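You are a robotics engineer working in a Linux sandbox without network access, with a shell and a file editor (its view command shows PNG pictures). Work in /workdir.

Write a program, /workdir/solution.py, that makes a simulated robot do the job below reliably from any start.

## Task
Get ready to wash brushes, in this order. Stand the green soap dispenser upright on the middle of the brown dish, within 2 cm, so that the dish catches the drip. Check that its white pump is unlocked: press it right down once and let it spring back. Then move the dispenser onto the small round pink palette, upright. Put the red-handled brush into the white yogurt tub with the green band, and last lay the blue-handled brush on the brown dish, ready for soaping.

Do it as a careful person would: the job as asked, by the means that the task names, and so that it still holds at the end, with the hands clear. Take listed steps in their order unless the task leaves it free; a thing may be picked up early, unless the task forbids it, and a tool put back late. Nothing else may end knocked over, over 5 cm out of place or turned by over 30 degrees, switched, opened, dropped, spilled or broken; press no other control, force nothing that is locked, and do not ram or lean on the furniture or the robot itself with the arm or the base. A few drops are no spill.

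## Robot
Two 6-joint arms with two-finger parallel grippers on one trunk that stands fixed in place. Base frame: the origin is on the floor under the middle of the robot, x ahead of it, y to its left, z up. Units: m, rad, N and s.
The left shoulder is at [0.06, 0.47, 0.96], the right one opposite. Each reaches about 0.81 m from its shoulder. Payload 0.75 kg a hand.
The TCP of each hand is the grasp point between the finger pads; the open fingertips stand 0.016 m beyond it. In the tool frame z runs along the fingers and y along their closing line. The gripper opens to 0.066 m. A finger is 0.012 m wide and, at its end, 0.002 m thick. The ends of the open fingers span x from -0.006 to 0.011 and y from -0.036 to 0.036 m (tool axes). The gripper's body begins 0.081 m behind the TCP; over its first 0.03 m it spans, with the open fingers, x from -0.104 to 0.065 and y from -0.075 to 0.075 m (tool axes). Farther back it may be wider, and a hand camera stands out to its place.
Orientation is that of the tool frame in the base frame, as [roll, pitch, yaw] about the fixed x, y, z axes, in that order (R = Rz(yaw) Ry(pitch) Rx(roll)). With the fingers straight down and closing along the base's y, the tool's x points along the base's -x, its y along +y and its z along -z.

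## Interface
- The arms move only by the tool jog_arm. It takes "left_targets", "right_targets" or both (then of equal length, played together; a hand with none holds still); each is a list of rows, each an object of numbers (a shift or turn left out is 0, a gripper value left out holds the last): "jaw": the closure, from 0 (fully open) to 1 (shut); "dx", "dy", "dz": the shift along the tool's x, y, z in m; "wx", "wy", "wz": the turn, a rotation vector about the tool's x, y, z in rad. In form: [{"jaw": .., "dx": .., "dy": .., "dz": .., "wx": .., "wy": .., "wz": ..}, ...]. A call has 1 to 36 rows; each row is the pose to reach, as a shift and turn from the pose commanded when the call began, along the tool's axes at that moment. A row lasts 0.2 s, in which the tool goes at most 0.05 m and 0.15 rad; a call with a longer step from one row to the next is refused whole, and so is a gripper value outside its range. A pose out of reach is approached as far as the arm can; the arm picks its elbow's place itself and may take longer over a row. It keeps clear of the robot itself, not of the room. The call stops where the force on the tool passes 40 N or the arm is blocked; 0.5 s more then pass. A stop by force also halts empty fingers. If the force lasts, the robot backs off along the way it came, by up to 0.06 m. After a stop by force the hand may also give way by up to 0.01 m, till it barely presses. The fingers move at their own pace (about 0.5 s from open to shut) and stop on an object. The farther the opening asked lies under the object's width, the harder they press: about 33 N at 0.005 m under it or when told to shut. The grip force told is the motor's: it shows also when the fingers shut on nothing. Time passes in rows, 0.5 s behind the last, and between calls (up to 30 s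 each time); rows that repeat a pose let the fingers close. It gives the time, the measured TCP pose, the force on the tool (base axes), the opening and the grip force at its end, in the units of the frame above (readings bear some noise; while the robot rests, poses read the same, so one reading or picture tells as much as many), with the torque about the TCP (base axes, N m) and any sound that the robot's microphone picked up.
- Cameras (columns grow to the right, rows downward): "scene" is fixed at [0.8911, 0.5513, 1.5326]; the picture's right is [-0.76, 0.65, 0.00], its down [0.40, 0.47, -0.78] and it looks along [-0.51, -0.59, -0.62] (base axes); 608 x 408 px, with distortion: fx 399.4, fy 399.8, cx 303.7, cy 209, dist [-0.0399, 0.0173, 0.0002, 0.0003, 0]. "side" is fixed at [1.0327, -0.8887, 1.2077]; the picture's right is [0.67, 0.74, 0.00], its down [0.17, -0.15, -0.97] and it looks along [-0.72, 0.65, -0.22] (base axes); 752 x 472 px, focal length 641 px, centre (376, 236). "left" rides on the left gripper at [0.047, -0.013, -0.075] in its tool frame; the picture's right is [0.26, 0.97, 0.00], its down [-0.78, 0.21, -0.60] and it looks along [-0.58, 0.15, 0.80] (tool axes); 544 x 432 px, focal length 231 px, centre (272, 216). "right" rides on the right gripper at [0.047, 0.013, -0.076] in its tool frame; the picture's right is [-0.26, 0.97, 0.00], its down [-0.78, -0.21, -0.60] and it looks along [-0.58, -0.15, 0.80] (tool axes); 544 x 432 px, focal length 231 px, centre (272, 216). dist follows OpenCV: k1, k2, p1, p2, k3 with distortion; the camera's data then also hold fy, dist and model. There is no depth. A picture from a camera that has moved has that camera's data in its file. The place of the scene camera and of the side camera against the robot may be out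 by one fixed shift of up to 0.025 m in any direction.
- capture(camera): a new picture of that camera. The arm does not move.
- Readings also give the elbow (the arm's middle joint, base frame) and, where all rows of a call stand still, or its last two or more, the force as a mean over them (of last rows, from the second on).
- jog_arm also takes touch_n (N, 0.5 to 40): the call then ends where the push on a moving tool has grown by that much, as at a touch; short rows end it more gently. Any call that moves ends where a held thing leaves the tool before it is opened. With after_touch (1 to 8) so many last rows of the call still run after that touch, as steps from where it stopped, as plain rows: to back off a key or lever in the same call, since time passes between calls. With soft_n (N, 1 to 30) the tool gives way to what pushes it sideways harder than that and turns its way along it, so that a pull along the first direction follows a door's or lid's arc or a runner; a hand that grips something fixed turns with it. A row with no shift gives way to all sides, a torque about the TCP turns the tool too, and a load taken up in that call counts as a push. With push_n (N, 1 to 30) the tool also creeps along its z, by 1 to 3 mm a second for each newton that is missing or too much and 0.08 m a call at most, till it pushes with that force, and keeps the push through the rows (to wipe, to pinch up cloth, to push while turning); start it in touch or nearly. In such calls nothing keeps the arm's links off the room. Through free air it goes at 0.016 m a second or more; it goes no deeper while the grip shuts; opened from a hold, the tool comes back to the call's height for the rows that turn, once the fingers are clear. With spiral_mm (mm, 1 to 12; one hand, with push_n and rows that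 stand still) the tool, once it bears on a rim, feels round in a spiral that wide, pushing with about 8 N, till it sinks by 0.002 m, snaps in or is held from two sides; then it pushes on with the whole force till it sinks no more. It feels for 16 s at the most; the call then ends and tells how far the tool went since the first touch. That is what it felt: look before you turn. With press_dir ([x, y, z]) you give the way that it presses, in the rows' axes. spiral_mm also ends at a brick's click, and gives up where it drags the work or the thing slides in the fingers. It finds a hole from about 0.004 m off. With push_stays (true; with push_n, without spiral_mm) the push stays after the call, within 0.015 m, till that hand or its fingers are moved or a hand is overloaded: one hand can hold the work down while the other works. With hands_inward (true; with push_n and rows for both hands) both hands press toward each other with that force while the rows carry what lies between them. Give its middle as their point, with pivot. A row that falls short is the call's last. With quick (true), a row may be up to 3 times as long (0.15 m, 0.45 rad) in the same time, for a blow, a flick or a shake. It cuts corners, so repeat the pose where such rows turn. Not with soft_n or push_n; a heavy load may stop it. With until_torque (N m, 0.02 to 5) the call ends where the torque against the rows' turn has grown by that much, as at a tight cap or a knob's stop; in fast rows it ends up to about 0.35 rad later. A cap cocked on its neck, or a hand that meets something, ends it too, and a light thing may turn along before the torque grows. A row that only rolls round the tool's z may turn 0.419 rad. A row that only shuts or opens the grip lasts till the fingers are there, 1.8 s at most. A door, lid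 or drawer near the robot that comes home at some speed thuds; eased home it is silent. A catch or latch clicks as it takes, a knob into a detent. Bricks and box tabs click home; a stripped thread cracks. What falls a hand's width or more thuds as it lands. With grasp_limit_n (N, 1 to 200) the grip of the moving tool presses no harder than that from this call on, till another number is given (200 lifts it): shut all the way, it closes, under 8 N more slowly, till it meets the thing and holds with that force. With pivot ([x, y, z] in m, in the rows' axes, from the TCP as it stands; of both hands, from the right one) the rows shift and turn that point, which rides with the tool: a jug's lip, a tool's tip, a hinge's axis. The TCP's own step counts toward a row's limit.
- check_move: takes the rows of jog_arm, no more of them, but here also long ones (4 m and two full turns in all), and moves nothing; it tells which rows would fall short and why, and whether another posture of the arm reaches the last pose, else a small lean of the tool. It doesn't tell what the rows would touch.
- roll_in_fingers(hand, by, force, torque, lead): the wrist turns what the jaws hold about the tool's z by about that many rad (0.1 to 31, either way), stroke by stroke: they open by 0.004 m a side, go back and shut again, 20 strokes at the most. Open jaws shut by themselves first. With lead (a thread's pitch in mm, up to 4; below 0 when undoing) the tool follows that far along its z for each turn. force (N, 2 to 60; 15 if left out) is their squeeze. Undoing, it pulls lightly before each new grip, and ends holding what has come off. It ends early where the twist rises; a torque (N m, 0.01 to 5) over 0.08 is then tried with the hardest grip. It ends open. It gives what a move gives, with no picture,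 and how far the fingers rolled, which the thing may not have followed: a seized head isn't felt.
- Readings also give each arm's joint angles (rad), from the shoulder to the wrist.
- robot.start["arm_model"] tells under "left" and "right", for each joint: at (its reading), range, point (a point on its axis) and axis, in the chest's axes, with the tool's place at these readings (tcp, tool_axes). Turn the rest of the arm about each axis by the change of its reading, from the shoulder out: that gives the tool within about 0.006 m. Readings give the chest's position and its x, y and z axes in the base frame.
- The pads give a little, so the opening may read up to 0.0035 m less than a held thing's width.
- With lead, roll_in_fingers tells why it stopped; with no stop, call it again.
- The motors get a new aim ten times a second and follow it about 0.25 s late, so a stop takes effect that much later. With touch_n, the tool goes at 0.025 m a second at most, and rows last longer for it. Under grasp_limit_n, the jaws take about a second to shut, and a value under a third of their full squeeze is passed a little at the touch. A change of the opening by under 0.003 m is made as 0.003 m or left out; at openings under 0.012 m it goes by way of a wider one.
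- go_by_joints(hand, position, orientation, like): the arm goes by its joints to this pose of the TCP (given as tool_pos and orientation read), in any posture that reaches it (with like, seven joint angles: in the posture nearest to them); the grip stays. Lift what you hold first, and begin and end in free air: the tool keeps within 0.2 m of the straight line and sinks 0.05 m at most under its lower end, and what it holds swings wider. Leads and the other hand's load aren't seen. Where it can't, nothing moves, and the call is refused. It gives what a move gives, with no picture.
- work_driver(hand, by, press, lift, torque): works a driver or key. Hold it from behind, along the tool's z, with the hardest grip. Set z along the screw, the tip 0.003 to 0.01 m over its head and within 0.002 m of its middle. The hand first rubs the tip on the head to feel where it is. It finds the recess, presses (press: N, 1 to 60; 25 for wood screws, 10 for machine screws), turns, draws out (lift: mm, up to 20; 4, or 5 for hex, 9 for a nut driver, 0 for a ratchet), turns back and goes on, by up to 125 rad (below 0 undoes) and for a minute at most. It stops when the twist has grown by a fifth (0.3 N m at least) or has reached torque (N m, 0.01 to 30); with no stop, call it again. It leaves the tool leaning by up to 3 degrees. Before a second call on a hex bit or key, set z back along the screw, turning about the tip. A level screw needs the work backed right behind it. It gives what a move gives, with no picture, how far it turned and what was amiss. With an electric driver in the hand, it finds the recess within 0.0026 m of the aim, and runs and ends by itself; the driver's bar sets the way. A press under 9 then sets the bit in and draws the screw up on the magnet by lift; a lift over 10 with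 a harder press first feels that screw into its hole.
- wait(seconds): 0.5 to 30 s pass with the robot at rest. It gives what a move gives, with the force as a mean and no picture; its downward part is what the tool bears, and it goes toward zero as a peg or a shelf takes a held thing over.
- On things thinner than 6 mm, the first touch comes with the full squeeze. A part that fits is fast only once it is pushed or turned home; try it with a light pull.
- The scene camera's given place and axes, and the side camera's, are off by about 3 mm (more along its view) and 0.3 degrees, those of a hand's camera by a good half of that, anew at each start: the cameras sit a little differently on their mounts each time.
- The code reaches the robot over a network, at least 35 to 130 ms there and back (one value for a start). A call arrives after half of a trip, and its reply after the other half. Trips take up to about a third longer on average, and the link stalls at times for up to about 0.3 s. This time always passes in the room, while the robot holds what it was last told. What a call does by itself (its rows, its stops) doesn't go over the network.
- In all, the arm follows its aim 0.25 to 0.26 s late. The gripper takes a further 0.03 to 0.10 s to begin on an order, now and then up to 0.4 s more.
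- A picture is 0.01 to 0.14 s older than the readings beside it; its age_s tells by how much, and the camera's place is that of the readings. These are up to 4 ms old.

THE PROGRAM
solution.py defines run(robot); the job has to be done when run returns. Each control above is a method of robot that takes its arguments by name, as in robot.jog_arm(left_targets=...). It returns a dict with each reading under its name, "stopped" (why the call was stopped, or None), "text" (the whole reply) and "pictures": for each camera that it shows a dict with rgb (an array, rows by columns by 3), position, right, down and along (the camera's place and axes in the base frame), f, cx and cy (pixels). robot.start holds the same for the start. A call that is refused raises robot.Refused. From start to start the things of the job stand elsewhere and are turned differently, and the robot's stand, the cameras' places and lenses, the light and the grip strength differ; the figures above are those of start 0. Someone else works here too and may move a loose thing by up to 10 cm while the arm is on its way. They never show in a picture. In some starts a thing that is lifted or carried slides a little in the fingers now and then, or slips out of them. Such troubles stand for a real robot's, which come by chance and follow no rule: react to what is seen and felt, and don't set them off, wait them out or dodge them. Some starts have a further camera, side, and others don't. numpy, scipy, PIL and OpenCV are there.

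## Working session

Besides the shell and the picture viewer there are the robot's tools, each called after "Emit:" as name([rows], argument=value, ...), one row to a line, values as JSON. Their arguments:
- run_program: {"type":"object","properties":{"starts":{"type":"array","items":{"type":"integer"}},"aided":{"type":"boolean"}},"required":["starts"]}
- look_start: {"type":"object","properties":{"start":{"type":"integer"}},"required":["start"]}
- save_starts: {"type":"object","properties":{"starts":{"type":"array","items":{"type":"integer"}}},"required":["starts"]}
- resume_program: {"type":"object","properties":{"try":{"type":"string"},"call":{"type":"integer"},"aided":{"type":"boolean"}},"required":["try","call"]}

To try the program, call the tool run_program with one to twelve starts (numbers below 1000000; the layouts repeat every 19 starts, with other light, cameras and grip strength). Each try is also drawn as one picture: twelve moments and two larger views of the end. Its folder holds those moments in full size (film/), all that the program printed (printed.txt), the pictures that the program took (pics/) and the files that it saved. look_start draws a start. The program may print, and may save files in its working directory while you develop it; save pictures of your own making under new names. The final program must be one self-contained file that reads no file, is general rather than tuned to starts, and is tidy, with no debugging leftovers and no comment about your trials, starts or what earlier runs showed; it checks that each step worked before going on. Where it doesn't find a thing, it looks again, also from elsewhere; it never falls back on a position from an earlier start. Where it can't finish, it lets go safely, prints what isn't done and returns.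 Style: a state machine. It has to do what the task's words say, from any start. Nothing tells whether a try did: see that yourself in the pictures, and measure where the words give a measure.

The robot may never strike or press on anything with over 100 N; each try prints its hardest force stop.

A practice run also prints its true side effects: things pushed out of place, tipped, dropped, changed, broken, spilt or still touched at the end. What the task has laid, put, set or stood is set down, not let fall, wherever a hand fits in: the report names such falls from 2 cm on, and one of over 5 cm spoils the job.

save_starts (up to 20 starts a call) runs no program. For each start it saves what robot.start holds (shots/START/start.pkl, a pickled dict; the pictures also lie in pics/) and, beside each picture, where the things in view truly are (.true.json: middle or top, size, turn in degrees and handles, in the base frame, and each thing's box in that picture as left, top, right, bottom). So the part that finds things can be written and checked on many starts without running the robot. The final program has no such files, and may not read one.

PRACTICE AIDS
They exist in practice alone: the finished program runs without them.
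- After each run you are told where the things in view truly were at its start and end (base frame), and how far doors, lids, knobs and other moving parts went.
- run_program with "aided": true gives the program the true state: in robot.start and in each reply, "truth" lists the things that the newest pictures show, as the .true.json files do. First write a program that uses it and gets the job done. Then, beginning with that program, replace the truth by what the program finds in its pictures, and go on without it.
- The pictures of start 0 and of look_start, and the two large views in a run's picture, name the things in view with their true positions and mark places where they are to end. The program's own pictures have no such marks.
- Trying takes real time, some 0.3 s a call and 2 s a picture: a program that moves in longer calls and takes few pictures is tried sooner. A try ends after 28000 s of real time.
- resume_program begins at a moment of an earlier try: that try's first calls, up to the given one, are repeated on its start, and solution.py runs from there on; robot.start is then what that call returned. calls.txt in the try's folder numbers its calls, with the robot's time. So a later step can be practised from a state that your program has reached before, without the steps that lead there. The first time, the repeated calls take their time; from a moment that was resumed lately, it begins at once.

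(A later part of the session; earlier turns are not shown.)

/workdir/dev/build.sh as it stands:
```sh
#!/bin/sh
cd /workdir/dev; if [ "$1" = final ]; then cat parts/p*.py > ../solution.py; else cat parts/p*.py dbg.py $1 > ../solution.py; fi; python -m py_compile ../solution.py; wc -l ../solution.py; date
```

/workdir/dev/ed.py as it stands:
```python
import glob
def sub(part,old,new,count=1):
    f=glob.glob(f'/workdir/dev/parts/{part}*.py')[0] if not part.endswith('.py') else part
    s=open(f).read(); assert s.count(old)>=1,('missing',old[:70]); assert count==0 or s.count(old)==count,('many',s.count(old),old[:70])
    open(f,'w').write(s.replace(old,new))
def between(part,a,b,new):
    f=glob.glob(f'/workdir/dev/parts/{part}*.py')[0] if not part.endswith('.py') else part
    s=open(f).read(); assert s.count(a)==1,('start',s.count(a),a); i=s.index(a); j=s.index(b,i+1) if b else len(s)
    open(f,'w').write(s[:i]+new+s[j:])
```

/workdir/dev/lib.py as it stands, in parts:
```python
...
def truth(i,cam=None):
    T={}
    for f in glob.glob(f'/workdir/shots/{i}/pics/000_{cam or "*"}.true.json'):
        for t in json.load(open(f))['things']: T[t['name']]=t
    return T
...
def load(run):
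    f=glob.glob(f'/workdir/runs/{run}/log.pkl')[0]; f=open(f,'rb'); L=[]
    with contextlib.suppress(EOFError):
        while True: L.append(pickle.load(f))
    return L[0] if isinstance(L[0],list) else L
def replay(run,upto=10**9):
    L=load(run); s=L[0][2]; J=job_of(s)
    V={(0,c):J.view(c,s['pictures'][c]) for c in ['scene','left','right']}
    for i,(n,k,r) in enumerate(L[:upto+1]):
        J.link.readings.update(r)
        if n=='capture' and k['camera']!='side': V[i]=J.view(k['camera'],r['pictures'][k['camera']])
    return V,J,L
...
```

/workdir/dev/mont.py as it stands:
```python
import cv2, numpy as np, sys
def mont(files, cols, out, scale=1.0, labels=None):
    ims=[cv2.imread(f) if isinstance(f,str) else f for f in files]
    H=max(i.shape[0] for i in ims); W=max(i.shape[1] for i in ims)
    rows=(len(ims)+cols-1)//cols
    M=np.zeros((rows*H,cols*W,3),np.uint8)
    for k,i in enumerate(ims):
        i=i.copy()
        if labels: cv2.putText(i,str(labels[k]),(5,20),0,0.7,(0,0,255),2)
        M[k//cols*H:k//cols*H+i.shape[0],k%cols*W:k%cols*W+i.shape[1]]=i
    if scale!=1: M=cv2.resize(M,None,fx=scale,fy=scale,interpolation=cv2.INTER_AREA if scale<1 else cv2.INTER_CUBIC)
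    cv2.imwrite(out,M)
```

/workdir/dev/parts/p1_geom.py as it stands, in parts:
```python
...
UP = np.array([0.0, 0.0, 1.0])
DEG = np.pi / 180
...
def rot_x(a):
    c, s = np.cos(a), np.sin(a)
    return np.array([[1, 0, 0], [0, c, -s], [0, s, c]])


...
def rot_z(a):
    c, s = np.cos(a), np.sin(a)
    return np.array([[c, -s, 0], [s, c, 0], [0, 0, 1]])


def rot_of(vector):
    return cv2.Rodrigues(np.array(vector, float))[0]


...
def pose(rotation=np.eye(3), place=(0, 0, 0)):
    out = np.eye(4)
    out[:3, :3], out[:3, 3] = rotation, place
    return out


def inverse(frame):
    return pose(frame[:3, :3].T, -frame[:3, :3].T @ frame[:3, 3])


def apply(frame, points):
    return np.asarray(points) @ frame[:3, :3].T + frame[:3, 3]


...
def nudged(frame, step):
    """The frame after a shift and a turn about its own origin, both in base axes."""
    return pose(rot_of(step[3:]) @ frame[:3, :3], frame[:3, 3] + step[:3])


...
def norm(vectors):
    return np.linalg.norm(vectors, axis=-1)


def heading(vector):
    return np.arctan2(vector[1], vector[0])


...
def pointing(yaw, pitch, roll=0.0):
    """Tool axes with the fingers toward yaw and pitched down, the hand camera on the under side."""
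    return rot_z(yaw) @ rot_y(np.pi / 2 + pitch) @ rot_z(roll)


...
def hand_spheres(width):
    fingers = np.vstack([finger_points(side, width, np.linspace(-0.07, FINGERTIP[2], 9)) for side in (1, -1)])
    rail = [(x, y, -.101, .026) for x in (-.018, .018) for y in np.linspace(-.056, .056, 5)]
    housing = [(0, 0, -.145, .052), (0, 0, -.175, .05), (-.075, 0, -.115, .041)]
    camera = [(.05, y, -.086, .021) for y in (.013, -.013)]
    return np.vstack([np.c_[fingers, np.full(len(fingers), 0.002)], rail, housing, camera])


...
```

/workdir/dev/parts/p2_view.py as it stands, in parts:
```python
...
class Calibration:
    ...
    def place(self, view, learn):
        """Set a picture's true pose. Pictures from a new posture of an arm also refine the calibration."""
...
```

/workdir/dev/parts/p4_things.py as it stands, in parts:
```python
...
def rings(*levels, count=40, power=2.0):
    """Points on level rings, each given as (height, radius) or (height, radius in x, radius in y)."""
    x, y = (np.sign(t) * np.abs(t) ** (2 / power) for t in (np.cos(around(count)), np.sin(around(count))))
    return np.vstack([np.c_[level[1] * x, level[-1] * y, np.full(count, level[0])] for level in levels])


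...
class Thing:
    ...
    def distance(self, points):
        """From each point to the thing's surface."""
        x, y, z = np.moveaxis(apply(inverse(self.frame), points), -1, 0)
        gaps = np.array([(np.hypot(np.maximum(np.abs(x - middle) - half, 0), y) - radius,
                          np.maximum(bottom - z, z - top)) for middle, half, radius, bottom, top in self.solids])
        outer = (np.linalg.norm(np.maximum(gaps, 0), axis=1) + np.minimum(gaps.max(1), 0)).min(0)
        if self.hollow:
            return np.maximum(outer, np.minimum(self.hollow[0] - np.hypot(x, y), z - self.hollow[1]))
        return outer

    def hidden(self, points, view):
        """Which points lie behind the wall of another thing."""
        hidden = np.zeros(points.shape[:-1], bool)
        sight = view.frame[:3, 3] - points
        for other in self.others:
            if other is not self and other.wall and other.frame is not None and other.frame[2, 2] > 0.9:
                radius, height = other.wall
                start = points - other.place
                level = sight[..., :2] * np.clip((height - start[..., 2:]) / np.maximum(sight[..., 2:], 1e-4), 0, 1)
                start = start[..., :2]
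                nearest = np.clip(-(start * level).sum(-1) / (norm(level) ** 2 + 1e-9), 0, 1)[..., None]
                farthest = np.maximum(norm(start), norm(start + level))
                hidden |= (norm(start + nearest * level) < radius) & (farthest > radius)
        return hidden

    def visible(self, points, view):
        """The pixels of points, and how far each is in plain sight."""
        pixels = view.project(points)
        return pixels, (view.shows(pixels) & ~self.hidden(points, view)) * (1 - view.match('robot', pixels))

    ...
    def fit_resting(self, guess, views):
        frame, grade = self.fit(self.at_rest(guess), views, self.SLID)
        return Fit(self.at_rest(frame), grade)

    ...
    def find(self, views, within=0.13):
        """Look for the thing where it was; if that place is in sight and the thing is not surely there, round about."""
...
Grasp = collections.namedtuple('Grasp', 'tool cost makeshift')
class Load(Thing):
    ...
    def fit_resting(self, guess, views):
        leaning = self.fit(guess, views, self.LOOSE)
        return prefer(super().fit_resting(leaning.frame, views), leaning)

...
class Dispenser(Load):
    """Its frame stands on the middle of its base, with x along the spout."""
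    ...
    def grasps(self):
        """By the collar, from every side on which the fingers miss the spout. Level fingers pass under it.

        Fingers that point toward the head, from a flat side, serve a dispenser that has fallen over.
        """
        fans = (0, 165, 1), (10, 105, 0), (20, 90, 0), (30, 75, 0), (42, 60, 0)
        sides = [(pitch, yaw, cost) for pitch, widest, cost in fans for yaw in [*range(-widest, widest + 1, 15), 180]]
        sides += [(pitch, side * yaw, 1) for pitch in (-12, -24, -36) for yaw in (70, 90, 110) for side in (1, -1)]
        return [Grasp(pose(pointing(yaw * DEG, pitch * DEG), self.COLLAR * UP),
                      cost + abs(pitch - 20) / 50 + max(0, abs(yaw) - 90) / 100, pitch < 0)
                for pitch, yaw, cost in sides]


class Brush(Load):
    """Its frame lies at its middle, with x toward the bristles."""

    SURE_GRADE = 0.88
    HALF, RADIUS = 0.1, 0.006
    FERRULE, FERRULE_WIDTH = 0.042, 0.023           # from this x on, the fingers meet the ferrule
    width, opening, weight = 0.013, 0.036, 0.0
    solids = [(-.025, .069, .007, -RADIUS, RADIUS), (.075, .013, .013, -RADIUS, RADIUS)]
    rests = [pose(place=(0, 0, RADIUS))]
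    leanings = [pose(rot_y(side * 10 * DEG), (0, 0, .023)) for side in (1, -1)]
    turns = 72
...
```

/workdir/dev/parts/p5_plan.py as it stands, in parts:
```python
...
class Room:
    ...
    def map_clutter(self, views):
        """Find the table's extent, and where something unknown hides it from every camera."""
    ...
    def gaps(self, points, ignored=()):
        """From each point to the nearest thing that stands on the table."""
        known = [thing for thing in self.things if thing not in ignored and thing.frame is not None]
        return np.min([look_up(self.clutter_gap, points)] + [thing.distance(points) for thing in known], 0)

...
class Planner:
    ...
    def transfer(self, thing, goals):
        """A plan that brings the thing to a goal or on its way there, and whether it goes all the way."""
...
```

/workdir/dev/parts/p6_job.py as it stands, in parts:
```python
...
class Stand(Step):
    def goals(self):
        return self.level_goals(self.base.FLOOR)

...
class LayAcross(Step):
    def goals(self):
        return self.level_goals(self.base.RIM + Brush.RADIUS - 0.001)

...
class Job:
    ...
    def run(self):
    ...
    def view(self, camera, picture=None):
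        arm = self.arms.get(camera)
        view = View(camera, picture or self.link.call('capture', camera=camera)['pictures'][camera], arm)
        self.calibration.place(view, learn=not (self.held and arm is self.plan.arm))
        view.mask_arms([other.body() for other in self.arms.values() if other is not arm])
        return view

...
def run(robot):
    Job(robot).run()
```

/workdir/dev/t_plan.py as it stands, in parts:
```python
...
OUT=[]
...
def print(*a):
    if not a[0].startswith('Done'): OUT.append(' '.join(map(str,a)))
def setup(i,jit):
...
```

View /workdir/runs/017_start44/film.png

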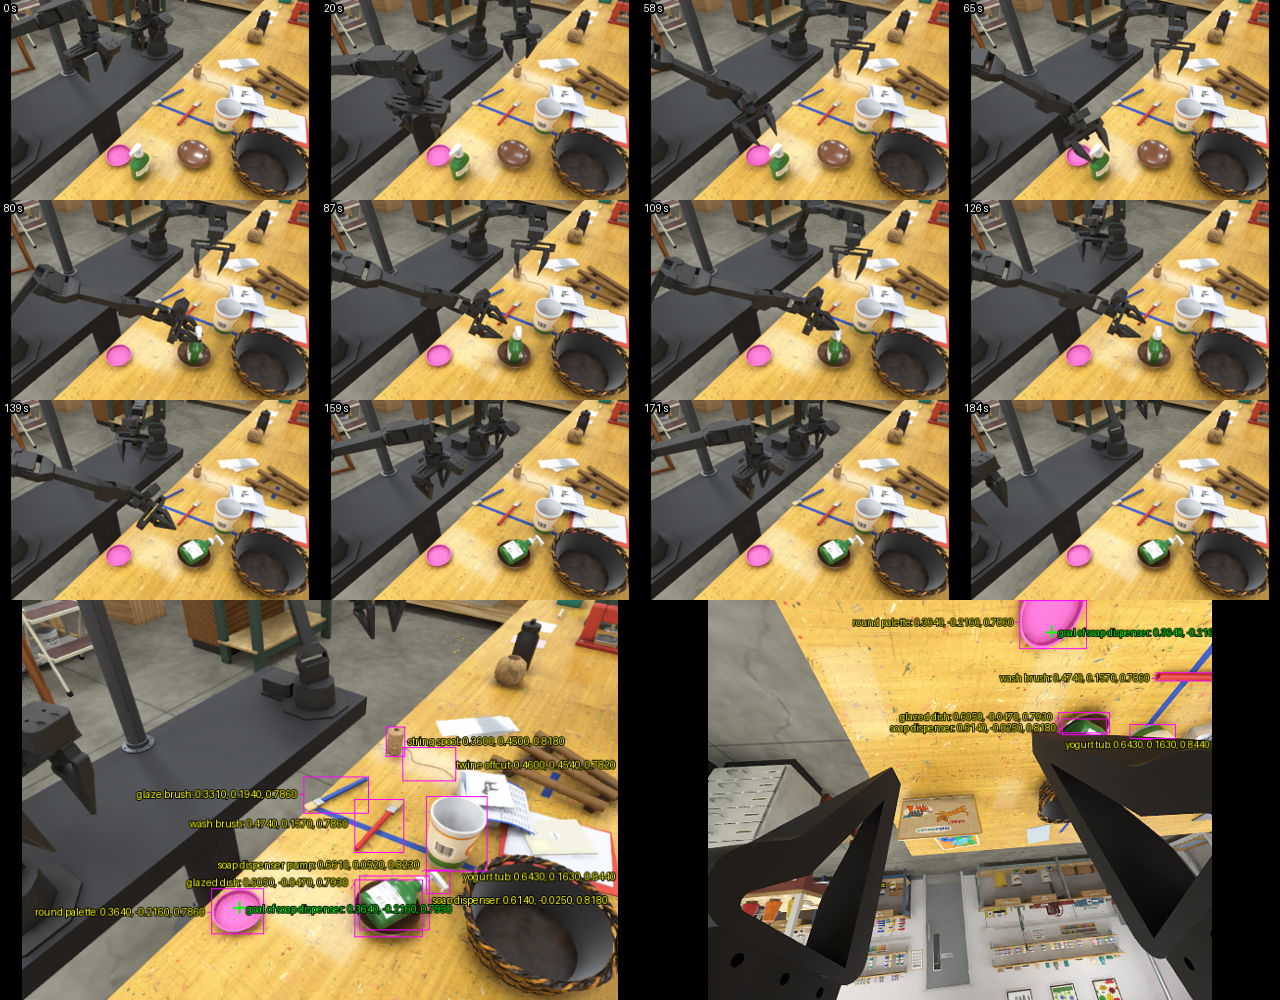

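```bash
cd /workdir/dev; python sm.py 017; awk '$1>=66 && $1<=88' ../runs/017_start44/notes.txt | grep -v "find \(red\|blue\|yogurt\|pink\)" | cut -c1-200
```

```text
017_start40 Rtcas|Rpi|Rtcas|LtR?Ltcas|Rtcas|k wall=401,228MB so0.80 yo0.79 br0.88 pi0.73 re0.86 bl0.90
    100 PRINT Setback: the red brush has moved.
017_start41 Rtcas|Rpi|Rtcas|LtcasLtcas|LtLtcasRtcas|k wall=511,233MB so0.62 yo0.74 br0.94 pi0.81 re0.67 bl0.98
    115:red~0.00 173:soap~0.36 173:pink~0.54
017_start42 Rtcas|Rpi|Rtcas|LtcasLtcas|Ltcas|k wall=397,231MB so0.74 yo0.85 br0.87 pi0.79 re0.66 bl0.74
    21:blue~0.00 112:red~0.00 126:blue~0.58 137:blue~0.58
017_start43 Rtcas|Lpi|Ltcas|Ltcas|LtcasLtcas|k wall=405,233MB so0.73 yo0.67 br0.89 pi0.71 re0.85 bl0.70
    46:pink~0.08 66:pink~0.17 155:pink~0.49 166:pink~0.53
017_start44 Rtcas|Rpi|RtcR?R?R?R?R?R?R?R?G wall=283,228MB so0.70 yo0.90 br1.02 pi0.94 re0.76 bl0.63
    87:brown~0.51 92:brown~0.50 97:brown~0.55 102:brown~0.53 107:brown~0.50 112:brown~0.50 117:brown~0.50 122:brown~0.46
    79 PRINT Setback: stopped in row 9 (right hand): the held thing left the tool; the commanded pose is now the measured one.
    87 PRINT Setback: no way was found to move the soap dispenser.
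    92 PRINT Setback: no way was found to move the soap dispenser.
    97 PRINT Setback: no way was found to move the soap dispenser.
    102 PRINT Setback: no way was found to move the soap dispenser.
    107 PRINT Setback: no way was found to move the soap dispenser.
    112 PRINT Setback: no way was found to move the soap dispenser.
    117 PRINT Setback: no way was found to move the soap dispenser.
017_start45 Rtcas|Lpi|Rtcas|Ltcas|Ltcas|k wall=337,236MB so0.70 yo0.72 br0.92 pi0.76 re0.80 bl0.86
    21:blue~0.55 31:red~0.57 31:blue~0.60 42:blue~0.53 71:blue~0.21
017_start46 Rtcas|Lpi|Rtcas|Ltcas|Ltcas|k wall=356,234MB so0.72 yo0.86 br0.90 pi0.74 re0.70 bl0.94
017_start47 Rtcas|Lpi|Rtcas|LtcR?Ltcas|Ltcas|k wall=415,233MB so0.63 yo0.69 br0.90 pi0.63 re0.86 bl0.90
    132:pink~0.62
    99 PRINT Setback: stopped in row 6 (left hand): the held thing left the tool; the commanded pose is now the measured one.
66     move r (532.2 -65.2 1004.6) miss (-0.4 1.3 -0.5 3.5 2.6 2.7) F [15.5, 15.9, -3.9] load 0.0 w 0.0659
66 STATE INSPECT t=119 cpu=30 wall=190
69   find soap dispenser 1.01  (607.2 -44.6 855.5) yaw -59 tilt 0.0
69   find brown dish 1.13  (607.0 -43.8 793.0) yaw -3 tilt 0.0
69 PRINT Done: press the pump and let it spring back.
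69 STATE CHOOSE t=119 cpu=30 wall=192
69   plan right grasp (0.0 0.0 124.7) [ 0.24  0.91 -0.34] goal (366.5 -215.1 792.0) [ 0.78  1.02  1.03 -1.74  0.52  1.93] [ 1.16  0.51  2.   -1.48  1.23  2.44]
69 STATE TAKE t=119 cpu=31 wall=192
70     move l (257.4 26.1 1062.4) miss (-0.4 -0.5 -2.0 1.2 -1.3 2.4) F [2.7, -1.4, 7.8] load 0.0 w 0.0659
71     move r (544.4 -62.8 930.8) miss (0.3 0.4 -4.8 -3.0 5.8 -3.0) F [-1.5, -1.4, 5.3] load 0.0 w 0.0659
73   find soap dispenser 0.85  (607.4 -44.5 855.5) yaw -60 tilt 0.0
73   find brown dish 1.02  (606.6 -42.4 793.0) yaw -3 tilt 0.0
74     move r (591.7 -48.4 918.3) miss (0.7 0.4 0.5 6.1 -0.4 -2.0) F [-15.5, -14.2, 4.3] load 0.0 w 0.0659
75     move r (607.4 -45.1 912.5) miss (-0.0 -0.7 0.8 2.9 -2.6 -0.8) F [-15.7, -14.6, 5.1] load 0.0 w 0.0659
77   find soap dispenser 0.70  (607.6 -45.4 855.5) yaw -70 tilt 0.0
78     grip r 0.0283 29.5 (608.5 -44.1 912.9) [ 0.79  1.03  1.01 -1.7   0.55  1.9 ]
78 STATE CARRY t=135 cpu=34 wall=212
79    TEXT stopped in row 9 (right hand): the held thing left the tool; the commanded pose is now the measured one
79 PRINT Setback: stopped in row 9 (right hand): the held thing left the tool; the commanded pose is now the measured one.
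79 STATE RECOVER t=139 cpu=34 wall=218
80     grip r 0.0659 0.1 (533.5 -96.4 959.6) [ 0.88  0.74  1.39 -1.67  0.79  2.03]
82     move r (467.8 -102.9 982.6) miss (0.2 -0.6 -0.0 -0.0 -2.9 0.9) F [11.0, 14.0, -5.4] load 0.0 w 0.0659
82 STATE SEARCH t=146 cpu=34 wall=225
83     move l (361.3 159.1 1083.4) miss (1.3 -0.9 3.4 -11.2 -4.9 -0.2) F [-13.8, 14.5, -12.0] load 0.0 w 0.0659
84     move r (360.1 -160.3 1080.3) miss (0.1 -0.3 0.3 -6.4 -2.9 -4.6) F [-1.4, 0.3, -10.3] load 0.0 w 0.0659
87   find soap dispenser 1.07  (616.6 -23.6 817.5) yaw -25 tilt 86.7
87   find brown dish 0.51 UNSEEN (606.6 -42.4 793.0) yaw -3 tilt 0.0
87 STATE CHOOSE t=154 cpu=37 wall=238
87 PRINT Setback: no way was found to move the soap dispenser.
87 STATE RECOVER t=154 cpu=37 wall=238
87 STATE SEARCH t=154 cpu=37 wall=238
88     move l (359.9 159.3 1078.8) miss (-0.1 -0.7 -1.2 -4.5 4.0 1.8) F [7.4, -5.5, 8.4] load 0.0 w 0.0659
```

```bash
cd /workdir/dev; cat t_lie.py; cat drop.py; cat > t_fall.py <<'E'
"""Mock: the dispenser lies as after a fall on the rim of the dish or the palette."""
import sys; args=sys.argv[1:]; sys.argv=['x','0','[]']
exec(open('t_plan.py').read())
for i in eval(args[0]):
    if len(truth(i%19))<7: continue
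    J=setup(i%19,0); rng=np.random.default_rng(i); d,tub,dish,pal=J.things[:4]; kind=(i//19)%4
    for _ in range(200):
        base=dish if kind<2 else pal
        to=(d if rng.random()<.5 else pal) if kind<2 else dish
        a=heading(to.place-base.place); u=rot_z(a)[:,0]; b=a+rng.uniform(-.8,.8)+(np.pi if kind%2==0 else 0); h=rot_z(b)[:,0]
        side=rng.choice([1,-1]); R=rot_z(b+side*np.pi/2)@rot_x(side*np.pi/2)
        if kind==0: R=rot_of(np.cross(h,UP)*.055)@R; foot=base.place-.045*h+.034*UP
        elif kind==2: foot=base.place+.04*u+.037*UP
        else: foot=base.place+(.095 if kind==1 else .08)*u+.025*UP
        F=pose(R,foot); sk=apply(F,d.skin)
        if J.room.gaps(sk,[d,base]).min()>0 and sk[:,0].min()>.27: break
    d.frame=F; J.to_do=J.to_do[:3] if to is d else J.to_do[2:3]; J.MOST_TRIES=5; J.lasting=J.lasting[:1]
    OUT.clear(); t0=time.time()
    _t=J.planner.transfer
    def tr(*a):
        try: return _t(*a)
        except Setback: J.tries=99; raise
    J.planner.transfer=tr
    J.run()
    builtins.print(i,'k%d'%kind,'FAIL' if J.to_do else 'ok','%.0fs'%(time.time()-t0),apply(F,(0,0,.125)).round(2),round(heading(h)/DEG),' | '.join(o for o in OUT if o!='nolook' and 'Not done' not in o)[:150],flush=True)
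E
cat > tf.sh <<'E'
#!/bin/sh
cd /workdir/dev; export OMP_NUM_THREADS=1 OPENBLAS_NUM_THREADS=1
timeout 560 python t_fall.py "list($1)[::2]" > o1 2>&1 & timeout 560 python t_fall.py "list($1)[1::2]" > o2 2>&1; wait; sort -n o1 o2 | sed 's/s:\(.\) x-\?[0-9]* p/\1/g; s/ m-\?0\.[0-9]*//g; s/Setback: no way was found to move the soap dispenser/NOWAY/'
E
chmod +x tf.sh; ./tf.sh "range(76)"
```

```text
import sys; A=sys.argv; __name__='x'
exec(open('t_plan.py').read())
for i in eval(A[1]):
    J=setup(i,0); d,dish=J.things[0],J.things[2]; rng=np.random.default_rng(i)
    for _ in range(100):
        a=rng.uniform(0,7); side=rng.integers(1,3); F=pose(rot_z(a+rng.normal()*.3+(np.pi/2 if side==1 else -np.pi/2)),dish.place+rng.uniform(.07,.1)*rot_z(a)[:,0])@d.rests[side]
        sk=apply(F,d.skin)
        if J.room.gaps(sk,[d]).min()>.002 and sk[:,0].min()>.3: break
    d.frame=F; OUT.clear(); t0=time.time(); J.MOST_TRIES=3; J.to_do=J.to_do[:1]; J.lasting=[]; J.run()
    builtins.print(i,apply(F,d.COLLAR*UP)[:2].round(2),'%.0f'%(heading(F[:,2])/DEG),'%.0fs'%(time.time()-t0),' | '.join(dict.fromkeys(OUT))[:150],flush=True)

# test: let things go part way through a carry
_rng=None; DROPPED={}
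def _carry(self):
    global _rng
    _rng=_rng or np.random.default_rng(int(abs(self.link.robot.start['left_tool_pos'][0])*1e5))
    note('STATE CARRY')
    key=self.step.words; arm=self.plan.arm
    if self.direct and DROPPED.get(key,0)<WHAT.get(self.held.name[:3],0):
        DROPPED[key]=DROPPED.get(key,0)+1
        P=self.plan.carry; d=np.array([norm((arm.kinematics.tool(q)@inverse(self.plan.grasp))[:2,3]-self.step.base.place[:2]) for q in P])
        want=_rng.uniform(*RANGE[self.held.name[:3]]); k=max(2,np.abs(d-want).argmin())
        arm.follow(P[:k+1],.02); arm.load=0; arm.send([arm.command]*3,[OPENING]); self._empty=True
        raise Setback('TEST drop at %.3f'%d[k])
    arm.follow(self.plan.carry,.02); return State.AIM
Job.carry=_carry
_he=Job.hand_is_empty
def _empty(self):
    e=getattr(self,'_empty',False); self._empty=False
    return e or _he(self)
Job.hand_is_empty=_empty
WHAT={'soa':1,'red':1,'blu':1}; RANGE={'soa':(.045,.085),'red':(.05,.13),'blu':(.04,.11)}
0 k0 FAIL 0s [ 0.68 -0.02  0.82] 13 NOWAY.
1 k0 FAIL 0s [0.65 0.05 0.82] 69 NOWAY.
2 k0 ok 23s [ 0.62 -0.04  0.82] 67 R47>49 h48 | R70>20 h48 | P:R p30 | R20>20 h47
3 k0 FAIL 0s [ 0.67 -0.04  0.82] 39 NOWAY.
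4 k0 ok 1s [0.45 0.02 0.82] 154 R59>10 h48 | P:R p30 | R20>20 h47
5 k0 FAIL 0s [0.64 0.11 0.82] 58 NOWAY.
6 k0 FAIL 0s [ 0.68 -0.02  0.82] 21 NOWAY.
7 k0 ok 3s [0.56 0.1  0.82] 97 L56>20 h44 | R20>20 h34
8 k0 ok 1s [0.35 0.07 0.82] 160 L73>20 h48 | P:L p40 | R20>20 h47
9 k0 ok 66s [0.52 0.05 0.82] 50 L60>0 h46 | R20>20 h47
10 k0 FAIL 0s [ 0.66 -0.03  0.82] -22 NOWAY.
11 k0 ok 1s [0.41 0.02 0.82] 160 R56>20 h48 | P:L p30 | R20>20 h47
12 k0 ok 2s [ 0.53 -0.04  0.82] 141 R60>-0 h48 | P:R p30 | R20>20 h47
13 k0 FAIL 0s [ 0.67 -0.    0.82] 34 NOWAY.
14 k0 ok 4s [0.67 0.14 0.82] 31 L47>49 h53 | R65>20 h34
15 k0 ok 1s [0.36 0.04 0.82] 132 R60>0 h44
16 k0 ok 2s [0.44 0.07 0.82] 82 L59>10 h48 | R20>20 h41
17 k0 FAIL 0s [0.64 0.02 0.82] 24 NOWAY.
18 k0 ok 1s [0.47 0.   0.82] 154 R51>30 h48 | P:R p30 | R20>20 h47
19 k1 ok 3s [ 0.64 -0.24  0.8 ] -63 R75>-0 h48 | P:R p20 | R20>20 h48
20 k1 ok 6s [ 0.54 -0.23  0.8 ] -111 R72>10 h46 | P:R p20 | R10>10 h47
21 k1 ok 1s [ 0.6  -0.33  0.8 ] -83 R72>10 h48 | P:R p30 | R20>20 h48
22 k1 ok 6s [ 0.46 -0.25  0.8 ] -145 R65>20 h29 | R20>20 h48 | P:R p30 | R20>20 h47
23 k1 FAIL 0s [ 0.71 -0.12  0.8 ] -22 NOWAY.
24 k1 ok 3s [ 0.61 -0.18  0.8 ] -89 R72>10 h48 | P:L p30 | L20>20 h47
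25 k1 ok 6s [ 0.42 -0.14  0.8 ] -172 R72>10 h47 | P:R p20 | R10>10 h47
26 k1 ok 9s [ 0.51 -0.19  0.8 ] -118 R72>10 h17 | R10>10 h47 | P:L p30 | R10>10 h46
27 k1 ok 1s [ 0.58 -0.09  0.8 ] -25 R67>-12 h48 | P:L p30 | R20>20 h48
28 k1 ok 1s [ 0.59 -0.19  0.8 ] -39 R75>-0 h48 | P:R p30 | R20>20 h47
29 k1 ok 17s [ 0.46 -0.17  0.8 ] -126 R70>70 h12 | R72>10 h48 | P:L p20 | R10>10 h47
30 k1 FAIL 0s [ 0.69 -0.1   0.8 ] -27 NOWAY.
31 k1 ok 2s [ 0.67 -0.3   0.8 ] -64 R67>-12 h48 | P:R p30 | R20>20 h47
32 k1 ok 6s [ 0.5  -0.24  0.8 ] -115 R65>20 h47 | P:R p20 | R20>20 h48
33 k1 ok 4s [ 0.56 -0.11  0.8 ] -98 R72>10 h31 | L20>20 h47 | P:L p30 | L20>20 h47
34 k1 ok 14s [ 0.62 -0.07  0.8 ] 3 R49>49 h29 | R72>10 h48 | P:R p30 | R20>20 h47
35 k1 ok 1s [ 0.58 -0.17  0.8 ] -49 R75>-0 h48 | P:R p30 | R20>20 h48
36 k1 ok 3s [ 0.53 -0.23  0.8 ] -103 R80>10 h46 | P:R p30 | R20>20 h47
37 k1 FAIL 0s [ 0.73 -0.1   0.8 ] -2 NOWAY.
38 k2 ok 0s [ 0.32 -0.22  0.82] -147 R54>20 h34
39 k2 ok 5s [ 0.39 -0.15  0.82] -153 R57>30 h32
40 k2 ok 0s [ 0.37 -0.32  0.82] -124 R72>10 h31
41 k2 ok 0s [ 0.36 -0.28  0.82] -117 R54>20 h31
42 k2 ok 0s [ 0.59 -0.26  0.82] -61 R72>10 h31
43 k2 ok 1s [ 0.4  -0.21  0.82] -120 R70>20 h34
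44 k2 ok 0s [ 0.37 -0.32  0.82] -102 R54>20 h31
45 k2 ok 0s [ 0.42 -0.28  0.82] -113 R65>20 h34
46 k2 ok 0s [ 0.45 -0.25  0.82] -63 R70>20 h31
47 k2 ok 0s [ 0.41 -0.3   0.82] -88 R65>20 h31
48 k2 ok 6s [ 0.31 -0.11  0.82] -133 R65>20 h34
49 k2 ok 0s [ 0.5  -0.27  0.82] -92 R70>20 h34
50 k2 ok 0s [ 0.42 -0.32  0.82] -111 R65>20 h31
51 k2 ok 0s [ 0.27 -0.11  0.82] -154 R70>20 h34
52 k2 ok 2s [ 0.31 -0.21  0.82] -126 R72>10 h34
53 k2 ok 1s [ 0.38 -0.26  0.82] -121 R65>20 h31
54 k2 ok 0s [ 0.37 -0.26  0.82] -117 R70>20 h33
55 k2 ok 0s [ 0.4  -0.37  0.82] -94 R65>20 h31
56 k2 ok 2s [ 0.34 -0.19  0.82] -117 R72>10 h31
57 k3 ok 1s [ 0.51 -0.02  0.8 ] 65 L60>-0 h34
58 k3 FAIL 0s [0.58 0.05 0.8 ] 67 NOWAY.
59 k3 ok 1s [ 0.59 -0.22  0.8 ] -10 R75>-0 h34
60 k3 ok 1s [ 0.57 -0.2   0.8 ] -20 R75>0 h34
61 k3 FAIL 0s [0.55 0.02 0.8 ] 81 NOWAY.
62 k3 ok 1s [0.5  0.05 0.8 ] 85 L60>-0 h33
63 k3 ok 1s [ 0.55 -0.15  0.8 ] 7 R75>-0 h34
64 k3 ok 4s [ 0.46 -0.01  0.8 ] 101 L57>30 h21 | R20>20 h34
65 k3 FAIL 0s [ 0.5  -0.03  0.8 ] 39 NOWAY.
66 k3 ok 0s [ 0.4  -0.01  0.8 ] 100 R75>-0 h41
67 k3 ok 1s [ 0.53 -0.09  0.8 ] -39 R75>0 h31
68 k3 FAIL 0s [0.54 0.02 0.8 ] 73 NOWAY.
69 k3 FAIL 0s [ 0.6  -0.11  0.8 ] 33 NOWAY.
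70 k3 ok 1s [0.51 0.04 0.8 ] 44 L75>-0 h31
71 k3 ok 6s [ 0.53 -0.03  0.8 ] 21 R49>49 h12 | L57>30 h33
72 k3 FAIL 0s [ 0.5  -0.01  0.8 ] 61 NOWAY.
73 k3 ok 1s [ 0.49 -0.01  0.8 ] 56 R49>49 h48 | R72>10 h31
74 k3 ok 0s [ 0.43 -0.08  0.8 ] 92 R72>10 h34
75 k3 ok 1s [ 0.56 -0.07  0.8 ] -3 R67>-12 h42
```

```bash
cd /workdir/dev; cp parts/p4_things.py /tmp/p4_keep.py; cat > x2.py <<'E'
from ed import *
between('p4','''        """By the collar, from every side''',"\n\nclass Brush",'''        """By the collar, from every side on which the fingers miss the spout. Level fingers pass under it.

        Any other way in which the hand fits round the collar serves a dispenser that has fallen over.
        """
        def grasp(pitch, yaw, roll, cost, makeshift):
            tool = pose(pointing(yaw * DEG, pitch * DEG, roll * DEG), self.COLLAR * UP)
            return Grasp(tool, cost + abs(pitch - 20) / 50 + max(0, abs(yaw) - 90) / 100, makeshift)

        fans = (0, 165, 1), (10, 105, 0), (20, 90, 0), (30, 75, 0), (42, 60, 0)
        usual = [grasp(pitch, yaw, 0, cost, False)
                 for pitch, widest, cost in fans for yaw in [*range(-widest, widest + 1, 15), 180]]
        others = [grasp(*angles, 1, True)
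                  for angles in itertools.product(range(-48, 61, 12), range(-180, 180, 15), (0, 180))]
        hand = np.vstack([hand_spheres(width) for width in (self.width + 0.006, 0.05, self.opening)])
        return usual + [other for other in others
                        if (self.own_distance(apply(other.tool, hand[:, :3])) > hand[:, 3] - 0.002).all()]
''')
sub('p4','''        """From each point to the thing's surface."""
        x, y, z = np.moveaxis(apply(inverse(self.frame), points), -1, 0)
''','''        return self.own_distance(apply(inverse(self.frame), points))

    def own_distance(self, points):
        """From each point, given in the thing's frame, to its surface."""
        x, y, z = np.moveaxis(points, -1, 0)
''')
E
python x2.py; cat > x.py <<'E'
exec(open('lib.py').read())
d=Dispenser([]); G=[g for g in d.grasps if g.makeshift]; print(len(d.grasps),len(G))
T=collections.defaultdict(list)
for g in G: T[(round(-np.arcsin(g.tool[2,2])/DEG),int(g.tool[2,0]>0))].append(round(heading(g.tool[:,2])/DEG))
for k in sorted(T): print(k,[y for y in T[k] if y>=0])
E
python x.py; ./tf.sh "[0,1,3,5,6,10,13,17,23,30,37,58,61,65,68,69,72]"
```

```text
344 268
(-24, 0) [0, 90]
(-12, 0) [0, 15, 30, 45, 60, 75, 90, 105, 120, 135, 150, 165]
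(-12, 1) [0, 15, 60, 75, 90, 105, 120, 165]
(0, 0) [0, 15, 30, 45, 60, 75, 90, 105, 120, 135, 150, 165]
(0, 1) [0, 15, 30, 45, 60, 75, 90, 105, 120, 135, 150, 165]
(12, 0) [0, 15, 30, 45, 60, 75, 90, 105, 120, 135, 165]
(12, 1) [0, 15, 30, 45, 60, 75, 90, 105, 120, 135, 150, 165]
(24, 0) [0, 15, 30, 45, 60, 75, 90, 165]
(24, 1) [0, 15, 30, 45, 60, 75, 90, 105, 120, 165]
(36, 0) [0, 15, 30, 45, 60, 75, 150, 165]
(36, 1) [0, 15, 30, 45, 60, 75, 90, 165]
(48, 0) [0, 15, 30, 45, 60, 135, 150, 165]
(48, 1) [0, 15, 30, 45, 60, 150, 165]
(60, 0) [0, 15, 30, 105, 120, 135, 150, 165]
(60, 1) [0, 15, 30, 45, 120, 135, 150, 165]
0 k0 FAIL 0s [ 0.68 -0.02  0.82] 13 NOWAY.
1 k0 ok 2s [0.65 0.05 0.82] 69 L30>-0 h47
3 k0 FAIL 0s [ 0.67 -0.04  0.82] 39 NOWAY.
5 k0 FAIL 0s [0.64 0.11 0.82] 58 NOWAY.
6 k0 FAIL 0s [ 0.68 -0.02  0.82] 21 NOWAY.
10 k0 FAIL 0s [ 0.66 -0.03  0.82] -22 NOWAY.
13 k0 FAIL 0s [ 0.67 -0.    0.82] 34 NOWAY.
17 k0 FAIL 0s [0.64 0.02 0.82] 24 NOWAY.
23 k1 FAIL 0s [ 0.71 -0.12  0.8 ] -22 NOWAY.
30 k1 FAIL 0s [ 0.69 -0.1   0.8 ] -27 NOWAY.
37 k1 FAIL 0s [ 0.73 -0.1   0.8 ] -2 NOWAY.
58 k3 ok 2s [0.58 0.05 0.8 ] 67 L60>-0 h43
61 k3 FAIL 0s [0.55 0.02 0.8 ] 81 NOWAY.
65 k3 FAIL 0s [ 0.5  -0.03  0.8 ] 39 NOWAY.
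68 k3 FAIL 1s [0.54 0.02 0.8 ] 73 NOWAY.
69 k3 FAIL 0s [ 0.6  -0.11  0.8 ] 33 NOWAY.
72 k3 FAIL 0s [ 0.5  -0.01  0.8 ] 61 NOWAY.
```

```bash
cd /workdir/dev; cp /tmp/p4_keep.py parts/p4_things.py; cat > x2.py <<'E'
from ed import *
between('p4','''        """By the collar, from every side''',"\n\nclass Brush",'''        """By the collar, from every side on which the fingers miss the spout. Level fingers pass under it.

        For one that has fallen over, the hand may also point toward the head, be rolled over or stay back a little.
        """
        fans = (0, 165, 1), (10, 105, 0), (20, 90, 0), (30, 75, 0), (42, 60, 0), (-12, 165, 1)
        sides = [(pitch, yaw, cost) for pitch, widest, cost in fans for yaw in [*range(-widest, widest + 1, 15), 180]]
        sides += [(pitch, side * yaw, 1) for pitch in (-24, -36) for yaw in (70, 90, 110) for side in (1, -1)]
        found = []
        for (pitch, yaw, cost), (roll, back) in itertools.product(sides, ((0, 0), (np.pi, 0), (0, 0.008))):
            tool = pose(pointing(yaw * DEG, pitch * DEG, roll), self.COLLAR * UP) @ pose(place=-back * UP)
            cost += abs(pitch - 20) / 50 + max(0, abs(yaw) - 90) / 100 + 200 * back
            found.append(Grasp(tool, cost, pitch < 0 or roll > 0 or back > 0))
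        return found
''')
sub('t_fall.py',"        if J.room.gaps(sk,[d,base])","""        for _ in range(20):
            if base is dish or dish.distance(apply(F,rings(*[(z,r*.9,ry*.9) for z,r,ry in ((.06,.038,.025),(.07,.038,.025),(.08,.036,.023),(.09,.028,.019),(.1,.019,.015),(.11,.012,.012),(.12,.0155,.0155),(.13,.0155,.0155),(.16,.011,.011))]))).min()>0: break
            F=nudged(F,np.r_[0,0,0,np.cross(h,UP)*.02])
        if J.room.gaps(sk,[d,base])""")
E
python x2.py; ./tf.sh "[0,1,3,5,6,10,13,17,23,30,37,58,61,65,68,69,72]"
```

```text
0 k0 FAIL 0s [ 0.68 -0.02  0.82] 13 NOWAY.
1 k0 ok 2s [0.65 0.05 0.82] 69 L30>-0 h47
3 k0 FAIL 0s [ 0.67 -0.04  0.82] 39 NOWAY.
5 k0 FAIL 0s [0.64 0.11 0.82] 58 NOWAY.
6 k0 FAIL 0s [ 0.68 -0.02  0.82] 21 NOWAY.
10 k0 ok 2s [ 0.66 -0.03  0.82] -22 R28>-12 h48
13 k0 FAIL 0s [ 0.67 -0.    0.82] 34 NOWAY.
17 k0 FAIL 0s [0.64 0.02 0.82] 24 NOWAY.
23 k1 FAIL 0s [ 0.71 -0.12  0.8 ] -22 NOWAY.
30 k1 ok 2s [ 0.69 -0.1   0.8 ] -27 R44>-12 h48 | P:R p30 | R20>20 h48
37 k1 FAIL 0s [ 0.73 -0.1   0.8 ] -2 NOWAY.
58 k3 ok 2s [0.58 0.04 0.85] 67 L45>10 h43
61 k3 ok 2s [0.55 0.01 0.84] 81 R37>-12 h36
65 k3 ok 2s [ 0.5  -0.03  0.8 ] 39 R58>-12 h34
68 k3 ok 3s [0.54 0.01 0.85] 73 L49>30 h38 | R20>20 h32
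69 k3 ok 1s [ 0.6  -0.12  0.85] 33 R71>-0 h33
72 k3 ok 2s [ 0.49 -0.02  0.85] 61 R54>-0 h44
```

```bash
cd /workdir/dev; cat mkset.py e3.py e4.py; cat lib.py
```

```text
"""Builds data/<run>.pkl: calibrated looks with truth."""
exec(open('lib.py').read())
import os
os.makedirs('data',exist_ok=True)
for d in sorted(sum([glob.glob(f'/workdir/runs/{a}*') for a in sys.argv[1:]],[])):
    run=d.split('/')[-1]
    if not os.path.exists(d+'/log.pkl') or os.path.exists(f'data/{run}.pkl'): continue
    L=load(run); s=L[0][2]
    if 'truth' not in s: continue
    S=pickle.load(open(d+'/snap.pkl','rb')); states=[(i,n) for i,n,_ in S if n.isupper()]
    J=job_of(s); T={t['name']:t for t in s['truth']}
    def rec(c,p):
        v=J.view(c,p); a=J.arms.get(c)
        return dict(camera=c,picture=p,q=a and a.q,tool=a and a.read_tool(),width=a and a.width,view=v,qs={h:(x.q,x.width) for h,x in J.arms.items()})
    looks=[dict(call=0,state='START',views=[rec(c,s['pictures'][c]) for c in ['scene','left','right']],truth=dict(T))]
    prev=None
    def freeze(l):
        for v in l['views']:
            if 'view' in v: v['frame']=v.pop('view').frame.copy()
        l['errors']={h:a.kinematics.errors.copy() for h,a in J.arms.items()}
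    for i,(n,k,r) in enumerate(L):
        J.link.readings.update(r)
        if n=='capture':
            st=[x for j,x in states if j<i][-1]
            if prev!='capture':
                if st!='CALIBRATE':
                    for l in looks:
                        if 'errors' not in l: freeze(l)
                looks.append(dict(call=i,state=st,views=[]))
            hold=[a for a in J.arms.values() if st in('CARRY','AIM') and a.width<.04]
            J.held=bool(hold); J.plan=hold and types.SimpleNamespace(arm=hold[0])
            T.update({t['name']:t for t in r['truth']})
            looks[-1]['views'].append(rec(k['camera'],r['pictures'][k['camera']])); looks[-1]['truth']=dict(T)
        prev=n
    for l in looks:
        if 'errors' not in l: freeze(l)
    pickle.dump(dict(start={k:v for k,v in s.items() if k!='pictures'},looks=looks),open(f'data/{run}.pkl','wb'))
    print(run,len(looks),' '.join(f"{l['call']}{l['state'][:2]}" for l in looks[:0]),flush=True)
"""True grades against best false grades."""
exec(open('lib.py').read())
ks=eval(sys.argv[1]); R={k:[] for k in ks}
for run,l,J,V in dataset(sys.argv[2] if len(sys.argv)>2 else '*'):
  for k in ks:
    t=J.things[k]
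    if t.frame is None or l['state']=='CALIBRATE' or l['truth'][NAMES[k]]['tilt']>3 or abs(t.at_rest(t.frame)[2,3]-t.place[2])>.005: continue
    T=t.frame; fit=t.fit_resting(T,V); vis=sum(t.visible(apply(T,t.probes[0][0])[None],v)[1].mean() for v in V)
    F=t.candidates(V); d=norm(F[:,:2,3]-T[:2,3])
    def ff(g,v):
        f=t.fit_resting(g,v); return f if norm(f.frame[:2,3]-T[:2,3])>.03 else Fit(f.frame,0)
    fa=t.best_fit(F[d>(.11 if k>3 else .06)],V,ff); se=t.best_fit(F,V,t.fit_resting)
    R[k].append((f"{run[1:3]}s{run[9:]}:{l['call']}",fit.grade,apart(fit.frame,T,.05*(k in(0,4,5))),vis,fa.grade,se.grade,1 if se.frame is None else apart(se.frame,T,.05*(k in(0,4,5))),fit.frame[2,2]<.99999))
for k in ks:
    A=np.array([r[1:] for r in R[k]]); P=lambda a,p:np.round(np.percentile(a,p),2)
    print(NAMES[k],len(A),'true',P(A[A[:,2]>.5,0],[0,2,10,50]),'err',P(A[:,1]*1e3,[50,90,99,100]),'false',P(A[:,3],[50,90,98,100]),'search',P(A[A[:,2]>.5,4],[0,2,10,50]),'lean',A[:,6].sum())
    print('  low',[(r[0],round(float(r[1]),2),round(float(r[3]),1)) for r in sorted(R[k],key=lambda r:r[1])[:5]])
    print('  false',[(r[0],round(float(r[4]),2)) for r in sorted(R[k],key=lambda r:-r[4])[:4]])
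    print('  wrong',[(r[0],round(float(r[5]),2),round(r[6]*1e3)) for r in R[k] if r[6]>.008 and r[5]>.6][:8],flush=True)
exec(open('lib.py').read())
ims=[];lab=[]
for a in sys.argv[1:]:
    k,run,call,mode=a.split(':'); k=int(k)
    for run,l,J,V in dataset('0'+run.replace('s','_start'),calls=[int(call)]):
        t=J.things[k]; T=t.frame; F=t.candidates(V); d=norm(F[:,:2,3]-T[:2,3])
        def ff(g,v):
            f=t.fit_resting(g,v); return f if norm(f.frame[:2,3]-T[:2,3])>.03 else Fit(f.frame,0)
        f=t.best_fit(F[d>(.11 if k>3 else .06)],V,ff) if mode=='f' else t.best_fit(F,V,t.fit_resting) if mode=='s' else t.fit_resting(T,V)
        print(a,'%.2f'%f.grade,f.frame[:3,3],gap(T,f.frame),[round(float(t.likeness(f.frame[None],V,[p])[0]),2) for p in t.probes])
        for v in V:
            if outline(t.parts,f.frame,v) is not None: ims.append(overlay(t.parts,f.frame,v,300,20)); lab.append(a+v.camera[0])
mont(ims,5,'/workdir/view/a.png',labels=lab)
import glob, pickle, json, time, sys, types
for _f in sorted(glob.glob('/workdir/dev/parts/p*.py')): exec(compile(open(_f).read(),_f,'exec'))
np.set_printoptions(precision=4,suppress=True,linewidth=170)
from mont import mont
NAMES=['soap dispenser','yogurt tub','glazed dish','round palette','wash brush','glaze brush']
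def read_tool(r,h): return pose(Rotation.from_euler('xyz',r[h+'_orientation']).as_matrix(),r[h+'_tool_pos'])
def kins(s): return {h:Kinematics(s['arm_model'][h],s['chest position']) for h in HANDS}
def truth(i,cam=None):
    T={}
    for f in glob.glob(f'/workdir/shots/{i}/pics/000_{cam or "*"}.true.json'):
        for t in json.load(open(f))['things']: T[t['name']]=t
    return T
def shot(i): return pickle.load(open(f'/workdir/shots/{i}/start.pkl','rb'))
class Refused(Exception): pass
def job_of(start): return Job(types.SimpleNamespace(start=start,Refused=Refused))
def load(run):
    f=glob.glob(f'/workdir/runs/{run}/log.pkl')[0]; f=open(f,'rb'); L=[]
    with contextlib.suppress(EOFError):
        while True: L.append(pickle.load(f))
    return L[0] if isinstance(L[0],list) else L
def replay(run,upto=10**9):
    L=load(run); s=L[0][2]; J=job_of(s)
    V={(0,c):J.view(c,s['pictures'][c]) for c in ['scene','left','right']}
    for i,(n,k,r) in enumerate(L[:upto+1]):
        J.link.readings.update(r)
        if n=='capture' and k['camera']!='side': V[i]=J.view(k['camera'],r['pictures'][k['camera']])
    return V,J,L
def overlay(parts,T,v,size=380,pad=8):
    e=outline(parts,T,v)
    if e is None: return np.zeros((size,size,3),np.uint8)
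    px=e[1]; c=(px.min(0)+px.max(0))/2; r=(px.max(0)-px.min(0)).max()/2+pad; k=size/(2*r)
    A=np.array([[k,0,size/2-k*c[0]],[0,k,size/2-k*c[1]]])
    im=cv2.warpAffine(v.rgb[...,::-1].clip(0,255).astype(np.uint8),A,(size,size),flags=cv2.INTER_CUBIC)
    o,s,h=find_edges(parts,v,*e[1:],3)
    for p,n,oo,ss,hh in zip(px,e[2],o,s,h):
        cv2.circle(im,(A@np.r_[p,1]).round().astype(int),1,(255,0,255) if not hh else (255,255,0) if ss>.15 else (0,0,255),-1)
    return im
def true_frame(n,t):
    c=np.array(t['centre'],float); yaw=(t['yaw'] or 0)*DEG
    if 'brush' in n: return pose(rot_z(yaw)@rot_y(np.arcsin(min(1,max(0,(t['foot_top_z'][1]-t['foot_top_z'][0]-.012)/.188))) if t['tilt']>3 else 0),c)
    if n==NAMES[0]: return pose(rot_z(yaw+np.pi),c-.0685*UP)
    return pose(place=c-{'y':.064,'g':.013,'r':.006}[n[0]]*UP)
def mkview(r):
    arm=None if r['camera']=='scene' else types.SimpleNamespace(q=r['q'],read_tool=lambda:r['tool'],width=r['width'])
    v=View(r['camera'],r['picture'],arm); v.frame=r['frame']; return v
def dataset(pat='*',states=None,calls=None):
    for f in sorted(glob.glob(f'/workdir/dev/data/{pat}.pkl')):
        D=pickle.load(open(f,'rb')); J=job_of(D['start']); run=f.split('/')[-1][:-4]
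        for t,n in zip(J.things,NAMES): t.frame=true_frame(n,D['looks'][3]['truth'][n])
        V=[mkview(r) for l in D['looks'][:4] for r in l['views']]
        for t in J.things[4:]: t.map_decoys(V)
        for l in D['looks']:
            if states and l['state'][:2] not in states or calls and l['call'] not in calls: continue
            if l['state']=='PRESS' and len(l['views'])<3: continue
            for h,a in J.arms.items(): a.kinematics.errors[:]=l['errors'][h]
            for t,n in zip(J.things,NAMES): t.frame=true_frame(n,l['truth'][n]) if n in l['truth'] else None
            V=[mkview(r) for r in l['views']]
            for v,r in zip(V,l['views']):
                if hasattr(v,'mask_arms'): v.mask_arms([J.arms[h].kinematics.body(*r['qs'][h]) for h in HANDS if h!=v.camera])
            yield run,l,J,V
```

```bash
cd /workdir/dev; cat > x2.py <<'E'
from ed import *
between('p4','    def hidden(self, points, view):','    def visible(self','''    def hides(self, points, sights):
        """Which lines of sight, from points to a camera, pass through the thing."""
        radius, height = self.wall
        slopes = sights / np.maximum(sights[..., 2:], 1e-4)
        if self.frame[2, 2] < 0.9:
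            middle = apply(self.frame, height / 2 * UP)
            return self.distance(points + slopes * np.maximum(middle[2] - points[..., 2:], 0)) < 0.01
        start = (points - self.place)[..., :2]
        level = slopes[..., :2] * np.clip(self.place[2] + height - points[..., 2:], 0, np.maximum(sights[..., 2:], 1e-4))
        nearest = np.clip(-(start * level).sum(-1) / (norm(level) ** 2 + 1e-9), 0, 1)[..., None]
        return (norm(start + nearest * level) < radius) & (np.maximum(norm(start), norm(start + level)) > radius)

    def hidden(self, points, view):
        """Which points lie behind another thing."""
        hidden = np.zeros(points.shape[:-1], bool)
        for other in self.others:
            if other is not self and other.wall and other.frame is not None:
                hidden |= other.hides(points, view.frame[:3, 3] - points)
        return hidden

''')
sub('p4','''        slopes = sights / np.maximum(sights[..., 2:], 1e-4)
''','''        rise = np.maximum(sights[..., 2:], 1e-4)
''')
sub('p4','points + slopes * np.maximum(middle[2] - points[..., 2:], 0))','points + sights * np.clip((middle[2] - points[..., 2:]) / rise, 0, 1))')
sub('p4','slopes[..., :2] * np.clip(self.place[2] + height - points[..., 2:], 0, np.maximum(sights[..., 2:], 1e-4))','sights[..., :2] * np.clip((self.place[2] + height - points[..., 2:]) / rise, 0, 1)')
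E
python x2.py; cat > x.py <<'E'
exec(open('lib.py').read())
V,J,L=replay('017_start44',103)
S=pickle.load(open('/workdir/runs/017_start44/snap.pkl','rb'))
F=[f for i,n,f in S if n=='SEARCH'][0]
for t,f in zip(J.things,F): t.frame=f
for k in (87,92,97,102):
    W=[V[k-2],V[k-1],V[k]]; d=J.things[0]; d.find(W,.25); f=J.things[2].fit_resting(J.things[2].frame,W); print(d.seen,d.place,round(f.grade,2),f.frame[:3,3])
J.room.map_clutter([V[k] for k in V if isinstance(k,tuple) or k<20])
p,direct=J.planner.transfer(d,J.lasting[0].goals()); print(p.arm.hand,direct,p.grasp,p.approach[-1],p.retreat[0],p.goal[:3,3])
E
python x.py; ./build.sh
```

```text
True [ 0.5877 -0.0857  0.8136] 0.72 [ 0.6085 -0.0441  0.78  ]
True [ 0.5877 -0.0858  0.8134] 0.74 [ 0.608  -0.0433  0.78  ]
True [ 0.5876 -0.086   0.8134] 0.74 [ 0.6083 -0.0443  0.78  ]
True [ 0.5878 -0.0858  0.8136] 0.73 [ 0.6086 -0.0443  0.78  ]
left True [[-0.      0.5     0.866   0.    ]
 [ 0.     -0.866   0.5     0.    ]
 [ 1.      0.      0.      0.1247]
 [ 0.      0.      0.      1.    ]] [-0.7204  1.2487  0.7958  1.3199  0.2706  0.1226] [-1.2142  1.2286  0.8429  2.5868  0.5376  0.4495] [ 0.3667 -0.2152  0.792 ]
1897 ../solution.py
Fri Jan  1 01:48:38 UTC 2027
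```

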